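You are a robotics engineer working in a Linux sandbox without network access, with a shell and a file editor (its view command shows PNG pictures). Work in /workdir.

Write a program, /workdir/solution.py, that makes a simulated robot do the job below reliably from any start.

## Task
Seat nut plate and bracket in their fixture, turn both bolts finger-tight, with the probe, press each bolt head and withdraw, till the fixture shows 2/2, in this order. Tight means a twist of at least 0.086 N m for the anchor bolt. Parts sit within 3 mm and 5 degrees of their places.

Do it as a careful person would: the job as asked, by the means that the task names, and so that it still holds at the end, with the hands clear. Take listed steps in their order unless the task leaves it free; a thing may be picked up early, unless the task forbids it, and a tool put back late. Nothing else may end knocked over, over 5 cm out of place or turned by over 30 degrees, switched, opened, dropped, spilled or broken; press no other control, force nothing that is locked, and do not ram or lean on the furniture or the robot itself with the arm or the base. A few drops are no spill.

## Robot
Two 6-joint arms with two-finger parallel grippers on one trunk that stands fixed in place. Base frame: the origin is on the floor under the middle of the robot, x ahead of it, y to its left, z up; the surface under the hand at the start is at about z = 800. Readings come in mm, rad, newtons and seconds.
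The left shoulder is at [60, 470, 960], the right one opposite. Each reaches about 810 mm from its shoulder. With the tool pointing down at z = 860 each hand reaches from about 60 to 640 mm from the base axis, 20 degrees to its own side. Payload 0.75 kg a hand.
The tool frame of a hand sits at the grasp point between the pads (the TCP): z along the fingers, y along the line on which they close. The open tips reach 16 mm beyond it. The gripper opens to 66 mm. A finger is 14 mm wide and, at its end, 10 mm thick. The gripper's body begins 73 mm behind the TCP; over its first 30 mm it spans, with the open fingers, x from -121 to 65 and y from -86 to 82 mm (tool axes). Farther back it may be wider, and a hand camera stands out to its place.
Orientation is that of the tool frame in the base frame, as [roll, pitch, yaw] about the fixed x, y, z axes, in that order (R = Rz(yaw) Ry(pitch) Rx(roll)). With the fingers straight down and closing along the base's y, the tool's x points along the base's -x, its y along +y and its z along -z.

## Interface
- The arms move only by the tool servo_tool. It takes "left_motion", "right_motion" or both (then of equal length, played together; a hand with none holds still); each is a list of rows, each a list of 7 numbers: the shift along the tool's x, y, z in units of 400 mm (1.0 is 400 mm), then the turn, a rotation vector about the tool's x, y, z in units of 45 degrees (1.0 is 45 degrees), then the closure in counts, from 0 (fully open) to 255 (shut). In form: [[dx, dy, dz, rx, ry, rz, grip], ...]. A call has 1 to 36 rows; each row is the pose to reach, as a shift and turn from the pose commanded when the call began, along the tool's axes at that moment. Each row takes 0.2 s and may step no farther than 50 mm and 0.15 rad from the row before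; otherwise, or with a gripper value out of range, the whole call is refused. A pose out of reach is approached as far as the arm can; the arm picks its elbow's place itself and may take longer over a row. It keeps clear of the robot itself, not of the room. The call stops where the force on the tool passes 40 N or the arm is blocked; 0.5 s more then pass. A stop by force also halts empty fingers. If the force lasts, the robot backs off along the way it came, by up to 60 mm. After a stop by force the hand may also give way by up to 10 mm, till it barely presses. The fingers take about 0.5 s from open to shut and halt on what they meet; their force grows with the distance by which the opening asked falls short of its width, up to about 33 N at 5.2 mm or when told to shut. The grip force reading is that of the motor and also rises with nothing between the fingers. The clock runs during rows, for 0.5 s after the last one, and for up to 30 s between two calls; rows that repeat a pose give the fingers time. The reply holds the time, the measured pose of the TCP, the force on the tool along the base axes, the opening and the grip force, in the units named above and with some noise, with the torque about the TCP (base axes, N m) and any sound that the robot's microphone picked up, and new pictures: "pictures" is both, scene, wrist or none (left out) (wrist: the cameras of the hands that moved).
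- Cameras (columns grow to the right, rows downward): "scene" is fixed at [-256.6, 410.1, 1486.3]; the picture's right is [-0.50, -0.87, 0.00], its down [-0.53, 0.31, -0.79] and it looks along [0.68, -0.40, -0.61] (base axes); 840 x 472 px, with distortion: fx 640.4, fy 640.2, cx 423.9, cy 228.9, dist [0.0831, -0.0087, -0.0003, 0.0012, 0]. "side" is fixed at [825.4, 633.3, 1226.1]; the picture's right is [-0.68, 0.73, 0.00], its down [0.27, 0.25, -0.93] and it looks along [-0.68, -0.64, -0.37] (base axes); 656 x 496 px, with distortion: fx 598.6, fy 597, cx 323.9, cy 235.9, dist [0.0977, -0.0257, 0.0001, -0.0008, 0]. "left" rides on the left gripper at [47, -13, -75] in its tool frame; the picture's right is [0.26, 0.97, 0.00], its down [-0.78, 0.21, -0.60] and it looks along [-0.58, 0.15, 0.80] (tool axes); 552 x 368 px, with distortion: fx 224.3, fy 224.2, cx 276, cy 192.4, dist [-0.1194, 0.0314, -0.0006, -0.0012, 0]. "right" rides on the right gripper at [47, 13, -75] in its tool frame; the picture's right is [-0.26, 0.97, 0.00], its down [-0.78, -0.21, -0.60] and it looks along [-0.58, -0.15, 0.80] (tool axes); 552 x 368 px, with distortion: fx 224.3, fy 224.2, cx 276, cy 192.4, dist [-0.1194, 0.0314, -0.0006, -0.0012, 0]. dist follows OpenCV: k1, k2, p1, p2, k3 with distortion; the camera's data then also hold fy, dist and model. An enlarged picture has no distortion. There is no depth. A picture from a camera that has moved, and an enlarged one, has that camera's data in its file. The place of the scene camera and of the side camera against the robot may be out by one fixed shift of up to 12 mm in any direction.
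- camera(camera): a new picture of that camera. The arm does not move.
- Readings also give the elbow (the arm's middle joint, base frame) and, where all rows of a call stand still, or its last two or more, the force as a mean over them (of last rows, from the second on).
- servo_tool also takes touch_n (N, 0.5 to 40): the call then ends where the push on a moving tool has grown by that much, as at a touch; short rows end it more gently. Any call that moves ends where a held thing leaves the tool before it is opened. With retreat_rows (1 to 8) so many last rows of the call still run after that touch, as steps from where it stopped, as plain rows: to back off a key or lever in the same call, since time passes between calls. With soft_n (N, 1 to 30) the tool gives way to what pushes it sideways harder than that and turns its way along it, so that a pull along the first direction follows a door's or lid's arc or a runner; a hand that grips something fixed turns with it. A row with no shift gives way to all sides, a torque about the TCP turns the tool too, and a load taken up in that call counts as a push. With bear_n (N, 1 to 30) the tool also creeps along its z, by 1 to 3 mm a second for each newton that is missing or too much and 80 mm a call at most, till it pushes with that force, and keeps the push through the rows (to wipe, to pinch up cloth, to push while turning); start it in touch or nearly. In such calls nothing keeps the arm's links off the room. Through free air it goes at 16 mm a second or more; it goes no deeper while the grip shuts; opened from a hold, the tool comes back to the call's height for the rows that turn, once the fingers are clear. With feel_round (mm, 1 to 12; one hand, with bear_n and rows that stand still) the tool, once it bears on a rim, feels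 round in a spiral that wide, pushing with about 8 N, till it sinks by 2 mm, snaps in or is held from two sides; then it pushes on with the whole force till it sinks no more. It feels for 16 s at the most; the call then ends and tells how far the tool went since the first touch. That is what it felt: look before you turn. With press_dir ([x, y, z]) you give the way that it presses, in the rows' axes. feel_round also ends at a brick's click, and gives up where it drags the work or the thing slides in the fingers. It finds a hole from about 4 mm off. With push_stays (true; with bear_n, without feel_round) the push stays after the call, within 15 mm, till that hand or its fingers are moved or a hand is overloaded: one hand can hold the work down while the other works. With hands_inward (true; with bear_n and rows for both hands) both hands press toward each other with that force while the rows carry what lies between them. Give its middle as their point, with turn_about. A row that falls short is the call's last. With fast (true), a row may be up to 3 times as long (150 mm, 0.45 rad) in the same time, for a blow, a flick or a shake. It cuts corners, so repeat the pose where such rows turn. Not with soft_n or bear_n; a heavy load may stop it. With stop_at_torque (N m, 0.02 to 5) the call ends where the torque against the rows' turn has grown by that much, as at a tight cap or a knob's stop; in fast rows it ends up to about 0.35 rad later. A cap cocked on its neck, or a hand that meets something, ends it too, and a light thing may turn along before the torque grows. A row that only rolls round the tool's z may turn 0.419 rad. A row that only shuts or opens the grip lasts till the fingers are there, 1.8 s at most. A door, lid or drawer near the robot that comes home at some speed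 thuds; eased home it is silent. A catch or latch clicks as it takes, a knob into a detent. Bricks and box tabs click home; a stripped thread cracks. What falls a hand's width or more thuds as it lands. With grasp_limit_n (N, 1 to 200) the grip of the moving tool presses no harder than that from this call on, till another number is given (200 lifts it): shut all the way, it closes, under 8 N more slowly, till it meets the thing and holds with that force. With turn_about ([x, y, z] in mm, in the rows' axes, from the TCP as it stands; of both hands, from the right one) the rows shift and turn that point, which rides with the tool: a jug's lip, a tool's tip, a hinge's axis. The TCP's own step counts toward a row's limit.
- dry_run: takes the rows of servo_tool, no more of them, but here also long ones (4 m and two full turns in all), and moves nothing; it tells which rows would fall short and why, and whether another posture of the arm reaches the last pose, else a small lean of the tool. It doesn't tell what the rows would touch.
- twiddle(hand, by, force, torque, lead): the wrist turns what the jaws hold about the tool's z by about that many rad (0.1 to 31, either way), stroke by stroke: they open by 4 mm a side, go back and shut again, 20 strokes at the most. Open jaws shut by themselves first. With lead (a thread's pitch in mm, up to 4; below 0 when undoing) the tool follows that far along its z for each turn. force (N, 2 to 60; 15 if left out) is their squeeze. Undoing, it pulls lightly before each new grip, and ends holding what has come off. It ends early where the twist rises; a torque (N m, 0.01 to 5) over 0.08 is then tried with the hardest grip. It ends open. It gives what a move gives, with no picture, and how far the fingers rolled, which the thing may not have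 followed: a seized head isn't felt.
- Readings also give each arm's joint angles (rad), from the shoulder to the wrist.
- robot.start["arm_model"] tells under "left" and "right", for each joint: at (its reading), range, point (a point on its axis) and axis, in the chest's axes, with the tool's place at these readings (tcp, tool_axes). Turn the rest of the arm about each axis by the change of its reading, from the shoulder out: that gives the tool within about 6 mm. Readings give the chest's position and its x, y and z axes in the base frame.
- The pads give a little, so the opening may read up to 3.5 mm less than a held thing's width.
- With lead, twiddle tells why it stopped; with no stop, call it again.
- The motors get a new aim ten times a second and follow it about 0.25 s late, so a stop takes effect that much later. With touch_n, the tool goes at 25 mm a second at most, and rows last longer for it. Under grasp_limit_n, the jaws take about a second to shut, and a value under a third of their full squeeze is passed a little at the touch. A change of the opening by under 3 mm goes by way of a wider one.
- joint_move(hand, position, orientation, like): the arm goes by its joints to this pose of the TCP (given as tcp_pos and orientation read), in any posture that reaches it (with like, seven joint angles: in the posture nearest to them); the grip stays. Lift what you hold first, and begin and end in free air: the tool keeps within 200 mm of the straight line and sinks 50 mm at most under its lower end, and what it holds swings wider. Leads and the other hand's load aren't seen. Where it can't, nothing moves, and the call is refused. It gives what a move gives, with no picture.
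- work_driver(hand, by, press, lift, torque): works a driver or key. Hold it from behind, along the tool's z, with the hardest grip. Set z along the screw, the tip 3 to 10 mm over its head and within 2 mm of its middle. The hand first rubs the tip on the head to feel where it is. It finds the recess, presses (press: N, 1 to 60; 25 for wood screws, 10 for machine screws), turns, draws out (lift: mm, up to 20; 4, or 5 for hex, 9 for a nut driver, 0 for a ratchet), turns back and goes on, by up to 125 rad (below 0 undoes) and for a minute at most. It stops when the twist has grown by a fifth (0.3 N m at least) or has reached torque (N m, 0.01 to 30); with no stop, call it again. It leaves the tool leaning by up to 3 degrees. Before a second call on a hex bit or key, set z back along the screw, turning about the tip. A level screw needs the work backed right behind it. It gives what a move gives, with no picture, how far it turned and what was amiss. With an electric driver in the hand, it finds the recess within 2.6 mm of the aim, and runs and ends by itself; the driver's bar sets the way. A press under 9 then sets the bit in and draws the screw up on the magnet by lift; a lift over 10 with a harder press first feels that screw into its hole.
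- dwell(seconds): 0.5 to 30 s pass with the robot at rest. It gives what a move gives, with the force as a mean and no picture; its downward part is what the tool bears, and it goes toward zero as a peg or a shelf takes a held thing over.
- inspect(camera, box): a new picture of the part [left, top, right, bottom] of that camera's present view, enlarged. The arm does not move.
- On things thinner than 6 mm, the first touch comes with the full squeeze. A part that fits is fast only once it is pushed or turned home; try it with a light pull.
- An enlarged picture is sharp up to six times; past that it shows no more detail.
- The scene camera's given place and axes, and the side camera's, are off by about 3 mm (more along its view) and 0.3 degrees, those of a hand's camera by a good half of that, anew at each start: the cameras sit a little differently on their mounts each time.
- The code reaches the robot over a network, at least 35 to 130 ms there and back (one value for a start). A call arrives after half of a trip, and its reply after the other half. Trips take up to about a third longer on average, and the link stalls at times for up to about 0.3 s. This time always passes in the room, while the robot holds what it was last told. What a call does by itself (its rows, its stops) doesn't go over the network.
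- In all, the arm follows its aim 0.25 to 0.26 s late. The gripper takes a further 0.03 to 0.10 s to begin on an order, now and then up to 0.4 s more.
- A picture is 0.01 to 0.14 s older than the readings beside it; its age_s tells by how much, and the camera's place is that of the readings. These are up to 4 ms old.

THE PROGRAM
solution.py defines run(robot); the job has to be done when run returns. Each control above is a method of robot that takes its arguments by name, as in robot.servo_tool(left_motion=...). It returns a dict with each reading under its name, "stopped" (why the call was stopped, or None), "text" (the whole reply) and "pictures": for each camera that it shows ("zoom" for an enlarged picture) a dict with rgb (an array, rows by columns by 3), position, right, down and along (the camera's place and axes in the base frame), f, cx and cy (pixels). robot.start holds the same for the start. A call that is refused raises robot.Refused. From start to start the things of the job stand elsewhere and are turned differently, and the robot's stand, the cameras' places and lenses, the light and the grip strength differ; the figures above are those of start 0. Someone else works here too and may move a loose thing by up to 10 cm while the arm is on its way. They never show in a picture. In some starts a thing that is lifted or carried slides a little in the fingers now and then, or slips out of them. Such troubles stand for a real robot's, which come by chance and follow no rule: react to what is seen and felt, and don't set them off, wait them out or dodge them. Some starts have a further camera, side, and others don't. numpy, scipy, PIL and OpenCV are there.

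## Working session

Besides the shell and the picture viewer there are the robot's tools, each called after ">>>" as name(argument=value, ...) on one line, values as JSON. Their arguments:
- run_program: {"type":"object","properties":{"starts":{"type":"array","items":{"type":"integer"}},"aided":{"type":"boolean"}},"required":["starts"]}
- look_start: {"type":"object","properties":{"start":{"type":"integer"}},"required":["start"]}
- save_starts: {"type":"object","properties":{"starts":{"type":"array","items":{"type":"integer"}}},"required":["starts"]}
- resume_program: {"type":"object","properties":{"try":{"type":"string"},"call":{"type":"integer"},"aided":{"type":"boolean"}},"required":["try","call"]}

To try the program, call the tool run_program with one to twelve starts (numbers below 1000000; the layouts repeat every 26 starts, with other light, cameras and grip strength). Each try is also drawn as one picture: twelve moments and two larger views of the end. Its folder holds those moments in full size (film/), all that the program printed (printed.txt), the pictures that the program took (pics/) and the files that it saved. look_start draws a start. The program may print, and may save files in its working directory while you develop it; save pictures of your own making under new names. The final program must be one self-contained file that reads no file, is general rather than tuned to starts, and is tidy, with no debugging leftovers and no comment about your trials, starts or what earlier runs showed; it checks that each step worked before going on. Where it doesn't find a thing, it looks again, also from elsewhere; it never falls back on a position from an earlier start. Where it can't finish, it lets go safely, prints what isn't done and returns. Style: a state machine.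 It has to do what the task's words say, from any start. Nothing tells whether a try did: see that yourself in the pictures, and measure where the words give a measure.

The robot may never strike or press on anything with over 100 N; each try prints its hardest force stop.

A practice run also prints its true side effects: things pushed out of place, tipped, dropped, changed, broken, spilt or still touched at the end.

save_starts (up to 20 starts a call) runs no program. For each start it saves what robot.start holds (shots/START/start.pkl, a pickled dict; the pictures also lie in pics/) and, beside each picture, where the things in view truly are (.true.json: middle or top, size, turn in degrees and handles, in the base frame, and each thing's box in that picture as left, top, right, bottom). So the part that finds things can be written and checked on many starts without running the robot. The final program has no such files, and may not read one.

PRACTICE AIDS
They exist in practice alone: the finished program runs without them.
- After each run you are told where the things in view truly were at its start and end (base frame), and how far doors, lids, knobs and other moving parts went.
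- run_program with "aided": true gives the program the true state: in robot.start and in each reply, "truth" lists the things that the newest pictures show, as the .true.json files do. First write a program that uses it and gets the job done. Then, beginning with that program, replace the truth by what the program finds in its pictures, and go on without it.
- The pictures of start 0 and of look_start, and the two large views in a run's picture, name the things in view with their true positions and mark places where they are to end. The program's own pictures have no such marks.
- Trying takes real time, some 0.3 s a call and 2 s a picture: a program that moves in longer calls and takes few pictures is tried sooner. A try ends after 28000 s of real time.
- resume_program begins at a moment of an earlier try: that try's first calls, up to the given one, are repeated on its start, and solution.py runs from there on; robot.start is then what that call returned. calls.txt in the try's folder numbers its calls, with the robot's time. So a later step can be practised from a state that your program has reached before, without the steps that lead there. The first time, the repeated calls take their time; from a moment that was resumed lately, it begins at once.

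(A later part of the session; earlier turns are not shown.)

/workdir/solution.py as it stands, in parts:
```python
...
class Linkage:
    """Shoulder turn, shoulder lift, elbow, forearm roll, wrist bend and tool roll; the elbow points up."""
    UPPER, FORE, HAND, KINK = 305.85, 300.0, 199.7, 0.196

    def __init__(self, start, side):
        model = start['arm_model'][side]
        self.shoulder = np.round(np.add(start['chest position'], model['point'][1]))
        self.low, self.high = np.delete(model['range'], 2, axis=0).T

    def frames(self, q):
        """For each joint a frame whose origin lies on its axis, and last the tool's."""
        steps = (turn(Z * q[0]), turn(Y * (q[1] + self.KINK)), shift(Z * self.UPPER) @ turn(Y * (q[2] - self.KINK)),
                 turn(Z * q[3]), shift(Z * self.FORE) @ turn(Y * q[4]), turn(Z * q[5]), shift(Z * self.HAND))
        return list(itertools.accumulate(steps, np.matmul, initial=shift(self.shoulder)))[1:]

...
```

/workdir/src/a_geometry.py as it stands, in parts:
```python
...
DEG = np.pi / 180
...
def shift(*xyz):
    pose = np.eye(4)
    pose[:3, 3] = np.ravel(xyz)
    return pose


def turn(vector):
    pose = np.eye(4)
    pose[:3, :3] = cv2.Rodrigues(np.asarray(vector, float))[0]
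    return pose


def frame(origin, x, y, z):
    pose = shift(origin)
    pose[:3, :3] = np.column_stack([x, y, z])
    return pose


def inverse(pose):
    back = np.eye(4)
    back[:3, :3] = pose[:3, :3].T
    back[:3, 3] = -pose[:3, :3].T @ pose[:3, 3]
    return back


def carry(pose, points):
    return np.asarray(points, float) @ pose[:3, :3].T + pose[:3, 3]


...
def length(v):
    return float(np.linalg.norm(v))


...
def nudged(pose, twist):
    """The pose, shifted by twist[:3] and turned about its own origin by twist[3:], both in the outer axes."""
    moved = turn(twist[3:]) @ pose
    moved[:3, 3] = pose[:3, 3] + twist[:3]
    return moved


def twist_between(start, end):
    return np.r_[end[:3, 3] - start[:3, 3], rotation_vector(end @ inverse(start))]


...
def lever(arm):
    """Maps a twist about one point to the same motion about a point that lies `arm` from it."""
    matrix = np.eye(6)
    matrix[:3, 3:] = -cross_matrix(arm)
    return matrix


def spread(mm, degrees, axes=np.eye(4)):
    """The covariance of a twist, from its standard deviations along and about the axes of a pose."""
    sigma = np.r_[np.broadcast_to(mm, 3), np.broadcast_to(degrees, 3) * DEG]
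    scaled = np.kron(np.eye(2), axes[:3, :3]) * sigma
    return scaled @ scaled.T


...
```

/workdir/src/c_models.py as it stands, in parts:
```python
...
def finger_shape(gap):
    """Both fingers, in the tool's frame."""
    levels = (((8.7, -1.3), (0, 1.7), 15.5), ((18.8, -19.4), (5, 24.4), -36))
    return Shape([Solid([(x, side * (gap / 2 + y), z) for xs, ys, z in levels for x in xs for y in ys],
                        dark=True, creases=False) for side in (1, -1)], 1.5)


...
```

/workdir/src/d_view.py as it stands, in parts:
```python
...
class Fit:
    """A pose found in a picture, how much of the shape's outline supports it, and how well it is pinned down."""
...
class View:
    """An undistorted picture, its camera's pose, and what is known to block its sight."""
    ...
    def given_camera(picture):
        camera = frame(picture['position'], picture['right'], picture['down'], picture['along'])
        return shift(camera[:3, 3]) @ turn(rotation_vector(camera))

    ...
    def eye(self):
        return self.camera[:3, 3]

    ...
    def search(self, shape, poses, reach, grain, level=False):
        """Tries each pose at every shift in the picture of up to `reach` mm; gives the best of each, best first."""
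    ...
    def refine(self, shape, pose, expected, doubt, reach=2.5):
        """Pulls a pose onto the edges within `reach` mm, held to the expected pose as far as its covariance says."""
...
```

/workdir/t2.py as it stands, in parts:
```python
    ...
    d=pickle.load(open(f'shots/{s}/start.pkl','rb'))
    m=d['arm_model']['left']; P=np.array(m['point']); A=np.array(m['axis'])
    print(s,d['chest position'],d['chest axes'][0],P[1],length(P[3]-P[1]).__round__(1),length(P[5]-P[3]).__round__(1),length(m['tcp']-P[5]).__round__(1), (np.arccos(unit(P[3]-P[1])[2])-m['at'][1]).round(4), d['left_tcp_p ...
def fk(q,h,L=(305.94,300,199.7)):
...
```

View /workdir/v/a.png

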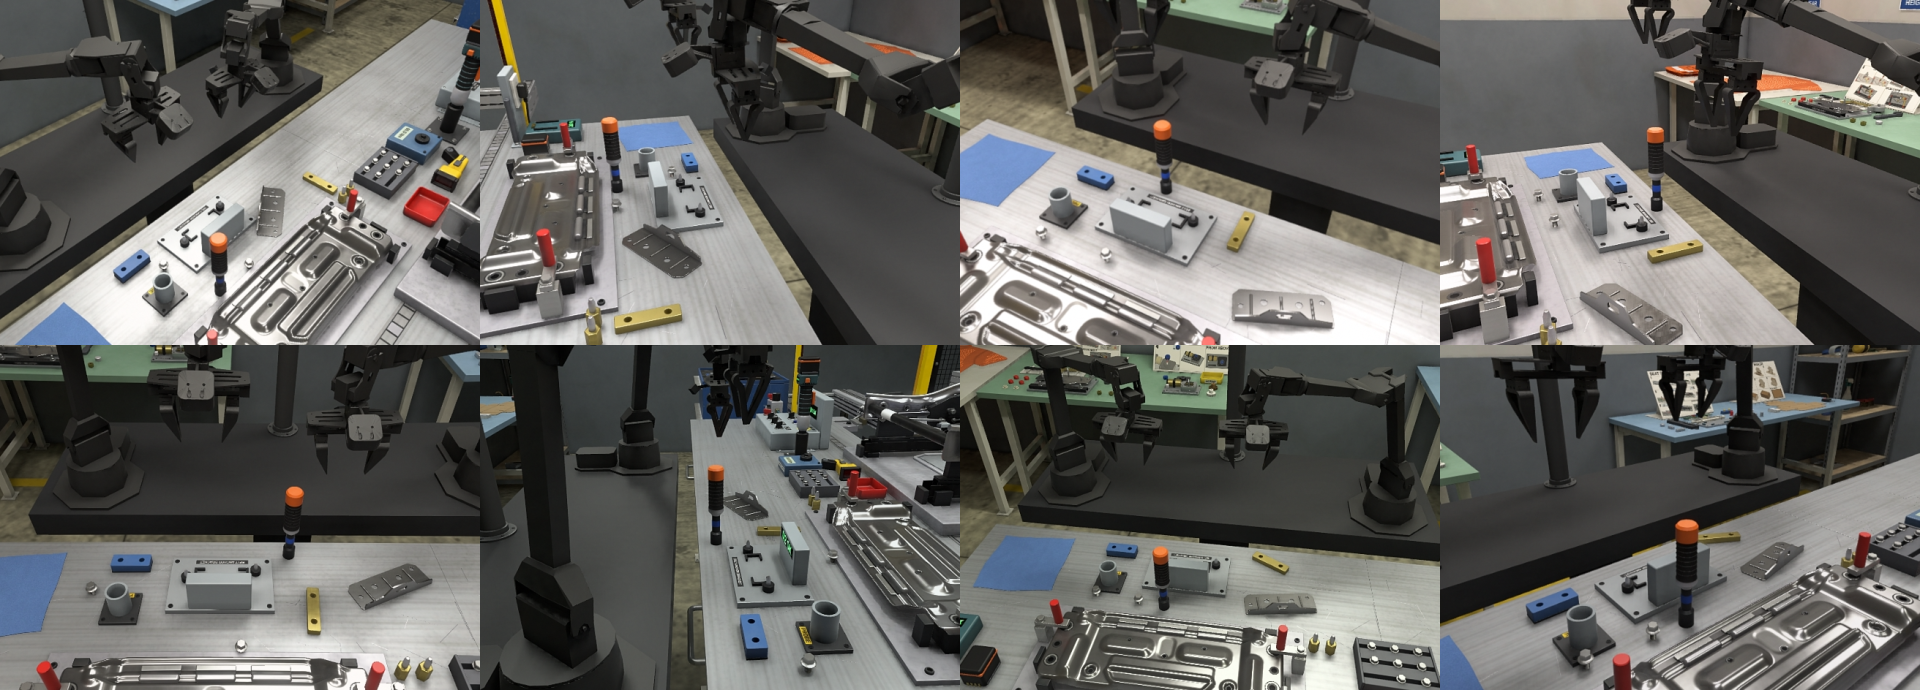

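```bash
cd /workdir && cat > src/e_linkage.py <<'E'


# ---------------------------------------------------------------- one arm's links and joints

class Linkage:
    """Shoulder turn, shoulder lift, elbow, forearm roll, wrist bend and tool roll; the elbow points up."""
    UPPER, FORE, HAND, KINK = 305.85, 300.0, 199.7, 0.196

    def __init__(self, start, side):
        model = start['arm_model'][side]
        self.shoulder = np.round(np.add(start['chest position'], model['point'][1]))
        self.low, self.high = np.delete(model['range'], 2, axis=0).T

    def frames(self, q):
        """For each joint a frame whose origin lies on its axis, and last the tool's."""
        steps = (turn(Z * q[0]), turn(Y * (q[1] + self.KINK)), shift(Z * self.UPPER) @ turn(Y * (q[2] - self.KINK)),
                 turn(Z * q[3]), shift(Z * self.FORE) @ turn(Y * q[4]), turn(Z * q[5]), shift(Z * self.HAND))
        return list(itertools.accumulate(steps, np.matmul, initial=shift(self.shoulder)))[1:]

    def tool(self, q):
        return self.frames(q)[-1]

    def jacobian(self, q):
        *joints, tool = self.frames(q)
        axes = np.array([joint[:3, column] for joint, column in zip(joints, (2, 1, 1, 2, 1, 2))])
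        return np.c_[np.cross(axes, [tool[:3, 3] - joint[:3, 3] for joint in joints]), axes].T

    def to_wrist(self, poses):
        return poses[..., :3, 3] - self.HAND * poses[..., :3, 2] - self.shoulder

    def spare_reach(self, poses):
        return self.UPPER + self.FORE - np.linalg.norm(self.to_wrist(poses), axis=-1)

    def solve(self, poses, spare=1.0):
        """The joint angles for poses; where one is too far, the wrist is drawn back toward the shoulder."""
        x, y, z = np.moveaxis(self.to_wrist(poses), -1, 0)
        span = np.clip(np.sqrt(x * x + y * y + z * z), 50, self.UPPER + self.FORE - spare)
        bend = np.arccos((span ** 2 - self.UPPER ** 2 - self.FORE ** 2) / (2 * self.UPPER * self.FORE))
        heading = np.arctan2(y, x)
        lift = np.arctan2(np.hypot(x, y), z) - np.arctan2(self.FORE * np.sin(bend), self.UPPER + self.FORE * np.cos(bend))
        forearm = Rotation.from_euler('ZY', np.stack([heading, lift + bend], axis=-1)).as_matrix()
        rest = np.swapaxes(forearm, -1, -2) @ poses[..., :3, :3]
        return np.stack([heading, lift - self.KINK, bend + self.KINK, np.arctan2(rest[..., 1, 2], rest[..., 0, 2]),
                         np.arccos(np.clip(rest[..., 2, 2], -1, 1)), np.arctan2(rest[..., 2, 1], -rest[..., 2, 0])], axis=-1)
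E
cat > src/f_belief.py <<'E'


# ---------------------------------------------------------------- what is believed, and how surely

class Belief:
    """One Kalman filter over the joints' offsets, the cameras' mounts and the things' poses: six numbers a part."""

    def __init__(self):
        self.parts, self.covariance = [], np.zeros((0, 0))

    def block(self, part):
        if part not in self.parts:
            self.parts.append(part)
            self.covariance = np.pad(self.covariance, (0, 6))
        return slice(6 * self.parts.index(part), 6 * self.parts.index(part) + 6)

    def reset(self, part, doubt):
        block = self.block(part)
        self.covariance[block], self.covariance[:, block] = 0, 0
        self.covariance[block, block] = doubt

    def loosen(self, part, doubt):
        block = self.block(part)
        self.covariance[block, block] += doubt

    def reading(self, links):
        matrix = np.zeros((6, len(self.covariance)))
        for part, link in links:
            matrix[:, self.block(part)] += link
        return matrix

    def doubt(self, links):
        matrix = self.reading(links)
        return matrix @ self.covariance @ matrix.T

    def learn(self, links, doubt, twist, information):
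        """Takes in that a fit, begun with this doubt, moved by this twist and gained this information."""
        gain = self.covariance @ self.reading(links).T @ np.linalg.inv(doubt)
        self.covariance -= gain @ (doubt - np.linalg.inv(np.linalg.inv(doubt) + information)) @ gain.T
        self.covariance = (self.covariance + self.covariance.T) / 2
        for part, correction in zip(self.parts, (gain @ twist).reshape(-1, 6)):
            part.correct(correction)


class Body:
    """Something with an estimated pose: in the base frame, or in the frame of the hand that it rides on."""

    def __init__(self, name, shape=None):
        self.name, self.shape, self.local, self.rider = name, shape, None, None

    @property
    def found(self):
        return self.local is not None

    @property
    def pose(self):
        return self.local if self.rider is None else self.rider.pose @ self.local

    @property
    def middle(self):
        return carry(self.pose, self.shape.middle)

    def correct(self, twist):
        self.local = nudged(self.local, twist)

    def links(self, point):
        """How the errors of the filter's parts move a point that is fixed to this body."""
        if self.rider is None:
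            return [(self, lever(point - self.pose[:3, 3]))]
        tool = self.rider.pose
        return [(self, lever(point - self.pose[:3, 3]) @ np.kron(np.eye(2), tool[:3, :3])),
                (self.rider, lever(point - tool[:3, 3]) @ self.rider.jacobian)]
E
cat > src/g_arm.py <<'E'


# ---------------------------------------------------------------- moving a soft arm precisely

class Setback(Exception):
    """A step did not work out; the state that it belongs to may be tried again."""


class Arm:
    """An arm that is told true poses. It allows for its joints' offsets and for the slack that their friction leaves."""
    OPEN = 66.0
    SLACK = np.array([2.6, 14.0, 6.0, 3.6, 5.5, 4.0]) / 1000
    SCATTER = np.array([1.2, 3.0, 2.0, 2.5, 3.0, 3.0]) / 1000
    SUBSETS = np.array(list(itertools.product((False, True), repeat=6)))[1:]

    def __init__(self, robot, side, belief):
        self.robot, self.side, self.belief = robot, side, belief
        self.linkage = Linkage(robot.start, side)
        self.offsets, self.lead, self.closure, self.held = np.zeros(6), np.zeros(6), 0.0, None
        self.q = self.linkage.solve(self.read_pose(robot.start))
        self.gap, self.force = robot.start[side + '_finger_gap'], np.zeros(3)
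        belief.reset(self, np.diag((np.array([1.0, 1.0, 1.0, 2.5, 2.5, 3.0]) * DEG) ** 2))

    def read_pose(self, reply):
        axes = Rotation.from_euler('xyz', reply[self.side + '_orientation']).as_matrix()
        return frame(reply[self.side + '_tcp_pos'], *axes.T)

    def note(self, reply):
        q = self.linkage.solve(self.read_pose(reply), spare=0.01)
        travel = np.minimum(np.abs(q - self.q), 0.5)
        self.belief.loosen(self, np.diag((travel + 0.2 * travel.max()) * (np.array([1, 1.5, 2, 4, 4, 3]) / 1000) ** 2))
        self.q, self.gap, self.force = q, reply[self.side + '_finger_gap'], np.array(reply[self.side + '_force'])
        return reply

    def correct(self, change):
        self.offsets = self.offsets + change

    @property
    def joints(self):
        return self.q + self.offsets

    @property
    def pose(self):
        return self.linkage.tool(self.joints)

    @property
    def jacobian(self):
        return self.linkage.jacobian(self.joints)

    def play(self, path, rest=0, **options):
        """Runs through true joint angles, a row each, aiming past them by the slack. Gives why it stopped, if it did."""
        for first in range(0, len(path), 30):
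            piece = np.array(path[first:first + 30]) - self.offsets
            before, lead, aims = self.q, self.lead, []
            for q, step in zip(piece, np.diff(piece, axis=0, prepend=[before])):
                share = np.minimum(np.abs(step) / 0.0008, 1)
                lead = lead + share * (np.sign(step) * self.SLACK - lead)
                aims.append(q + lead)
            back = inverse(self.linkage.tool(before + self.lead))
            rows = [np.r_[twist_between(np.eye(4), back @ self.linkage.tool(aim)) / np.repeat([400, np.pi / 4], 3),
                          self.closure].tolist() for aim in aims]
            rows += rows[-1:] * (rest if first + 30 >= len(path) else 0)
            reply = self.note(self.robot.servo_tool(**{self.side + '_motion': rows}, **options))
            self.lead = np.zeros(6) if reply['stopped'] else np.clip(aims[-1] - self.q, -self.SLACK, self.SLACK)
            if reply['stopped']:
                return reply['stopped']
        return None

    def paced(self, corners, pace):
        """Joint angles along straight runs between corners, at up to `pace` mm a row, easing in and out."""
        dense = np.vstack([np.linspace(a, b, 12, endpoint=False) for a, b in zip(corners, corners[1:])] + [corners[-1]])
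        poses = [self.linkage.tool(q) for q in dense]
        twists = np.array([twist_between(a, b) for a, b in zip(poses, poses[1:])])
        cost = np.maximum(np.linalg.norm(twists[:, :3], axis=1), 330 * np.linalg.norm(twists[:, 3:], axis=1))
        way = np.r_[0, np.cumsum(cost + 1e-6)]
        steps = np.ones(int(way[-1] / pace) + 2)
        steps[[0, -1]] = 0.5
        marks = np.cumsum(steps) / steps.sum() * way[-1]
        return np.column_stack([np.interp(marks, way, column) for column in dense.T])

    def follow(self, corners, pace, **options):
        stopped = self.play(self.paced([self.joints, *corners], pace), rest=1, **options)
        if stopped:
            raise Setback(f'the {self.side} arm was stopped: {stopped}')

    def line(self, target):
        """Joint angles along the straight way to a pose."""
        start = self.pose
        twist = twist_between(start, target)
        shares = np.linspace(0, 1, int(length(twist[:3]) / 15) + 2)[1:]
        corners = self.linkage.solve(np.array([nudged(start, share * twist) for share in shares]))
        corners[:, 5] = np.unwrap(np.r_[self.joints[5], corners[:, 5]])[1:]
        return corners

    def glide(self, target, pace=12.0, **options):
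        self.follow(self.line(target), pace, **options)

    def miss(self, target, point):
        """The twist from the hand to its target, about a point of the hand."""
        pose = self.pose
        return np.r_[carry(target, point) - carry(pose, point), twist_between(pose, target)[3:]]

    def settle(self, target, point=(0, 0, 10), across=0.5, upward=1.0, degrees=0.7, tries=8):
        """Closes in on a pose, each time moving just those joints whose scatter is worth it."""
        weights = 1 / np.r_[across, across, upward, np.broadcast_to(degrees, 3) * DEG]
        for _ in range(tries):
            miss = self.miss(target, point) * weights
            if np.abs(miss).max() < 1:
                return True
            effect = lever(self.pose[:3, :3] @ point) @ self.jacobian * weights[:, None]
            best = (np.inf, None)
            for subset in self.SUBSETS:
                part, step = effect[:, subset], np.zeros(6)
                step[subset] = np.linalg.solve(part.T @ part + 300 * np.eye(subset.sum()), part.T @ miss)
                cost = ((miss - effect @ step) ** 2).sum() + 0.5 * ((part * self.SCATTER[subset]) ** 2).sum()
                best = min(best, (cost, step), key=lambda pair: pair[0])
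            stopped = self.play([self.joints + np.clip(best[1], -0.03, 0.03)], rest=1)
            if stopped:
                raise Setback(f'the {self.side} arm was stopped: {stopped}')
        return np.abs(self.miss(target, point) * weights).max() < 1

    def set_gap(self, gap, **options):
        self.closure = float(np.clip(255 * (1 - gap / self.OPEN), 0, 255))
        self.note(self.robot.servo_tool(**{self.side + '_motion': [[0.0] * 6 + [self.closure]] * 2}, **options))
E
cat > src/h_eyes.py <<'E'


# ---------------------------------------------------------------- cameras, and following things with them

class Camera(Body):
    """A camera, fixed or on a hand. Its pictures are taken enlarged around points of interest."""

    def __init__(self, robot, name, belief, arm=None):
        super().__init__(name)
        self.robot, self.belief, self.rider = robot, belief, arm
        picture = robot.start['pictures'][name]
        self.size = np.array(picture['rgb'].shape[1::-1])
        self.matrix = np.array([[picture['f'], 0, picture['cx']], [0, picture.get('fy', picture['f']), picture['cy']], [0, 0, 1]])
        self.distortion = np.array(picture.get('dist', np.zeros(5)), float)
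        self.local = View.given_camera(picture)
        if arm is not None:
            self.local = inverse(arm.read_pose(robot.start)) @ self.local
        self.given_mount = self.local
        belief.reset(self, spread(9, 0.4) if arm is None else spread(1.8, 0.25))

    def frame_for(self, points, border):
        """The box of the camera's own picture that holds these points, or None if they are out of its sight."""
        local = carry(inverse(self.pose), points)
        flat = np.clip(local[:, :2] / np.maximum(local[:, 2:], 1e-3), -1.6, 1.6)
        pixels = cv2.projectPoints(np.c_[flat, np.ones(len(flat))], np.zeros(3), np.zeros(3), self.matrix, self.distortion)[0][:, 0]
        pad = border * self.matrix[0, 0] / max(local[:, 2].mean(), 50)
        low, high = np.maximum(pixels.min(axis=0) - pad, 0), np.minimum(pixels.max(axis=0) + pad, self.size)
        if (high - low < 4).any():
            return None
        half = max((high - low) / self.size, key=abs).clip(1 / 6, 1) * self.size / 2
        middle = np.clip((low + high) / 2, half, self.size - half)
        return [int(round(value)) for value in (*(middle - half), *(middle + half))]

    def shoot(self, points=None, border=10):
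        box_ = [0, 0, *self.size.tolist()] if points is None else self.frame_for(np.atleast_2d(points), border)
        if box_ is None:
            return None
        picture = self.robot.inspect(camera=self.name, box=box_)['pictures']['zoom']
        if self.rider is not None:
            self.rider.q = self.rider.linkage.solve(View.given_camera(picture) @ inverse(self.given_mount), spare=0.01)
        view = View(picture, self.pose)
        view.source = self
        return view

    def calibrate(self):
        """Finds where the camera sits on its hand from where it sees the fingers."""
        tool, fingers = self.rider.pose, finger_shape(self.rider.gap)
        view = self.shoot(carry(tool, fingers.corners[fingers.corners[:, 2] > 0]), 14)
        view.camera = self.local
        links = [(self, -lever(-self.local[:3, 3]))]
        doubt = self.belief.doubt(links) + spread(0.3, 0.1)
        rough = view.search(fingers, [np.eye(4)], 6, 0.4)
        fit = view.refine(fingers, rough[0].pose, np.eye(4), doubt, 3) if rough else Fit(None)
        if fit.support > 0.5:
            self.belief.learn(links, doubt, twist_between(np.eye(4), fit.pose), fit.information)
        return fit.support > 0.5
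E
```

```text
(no output)
```

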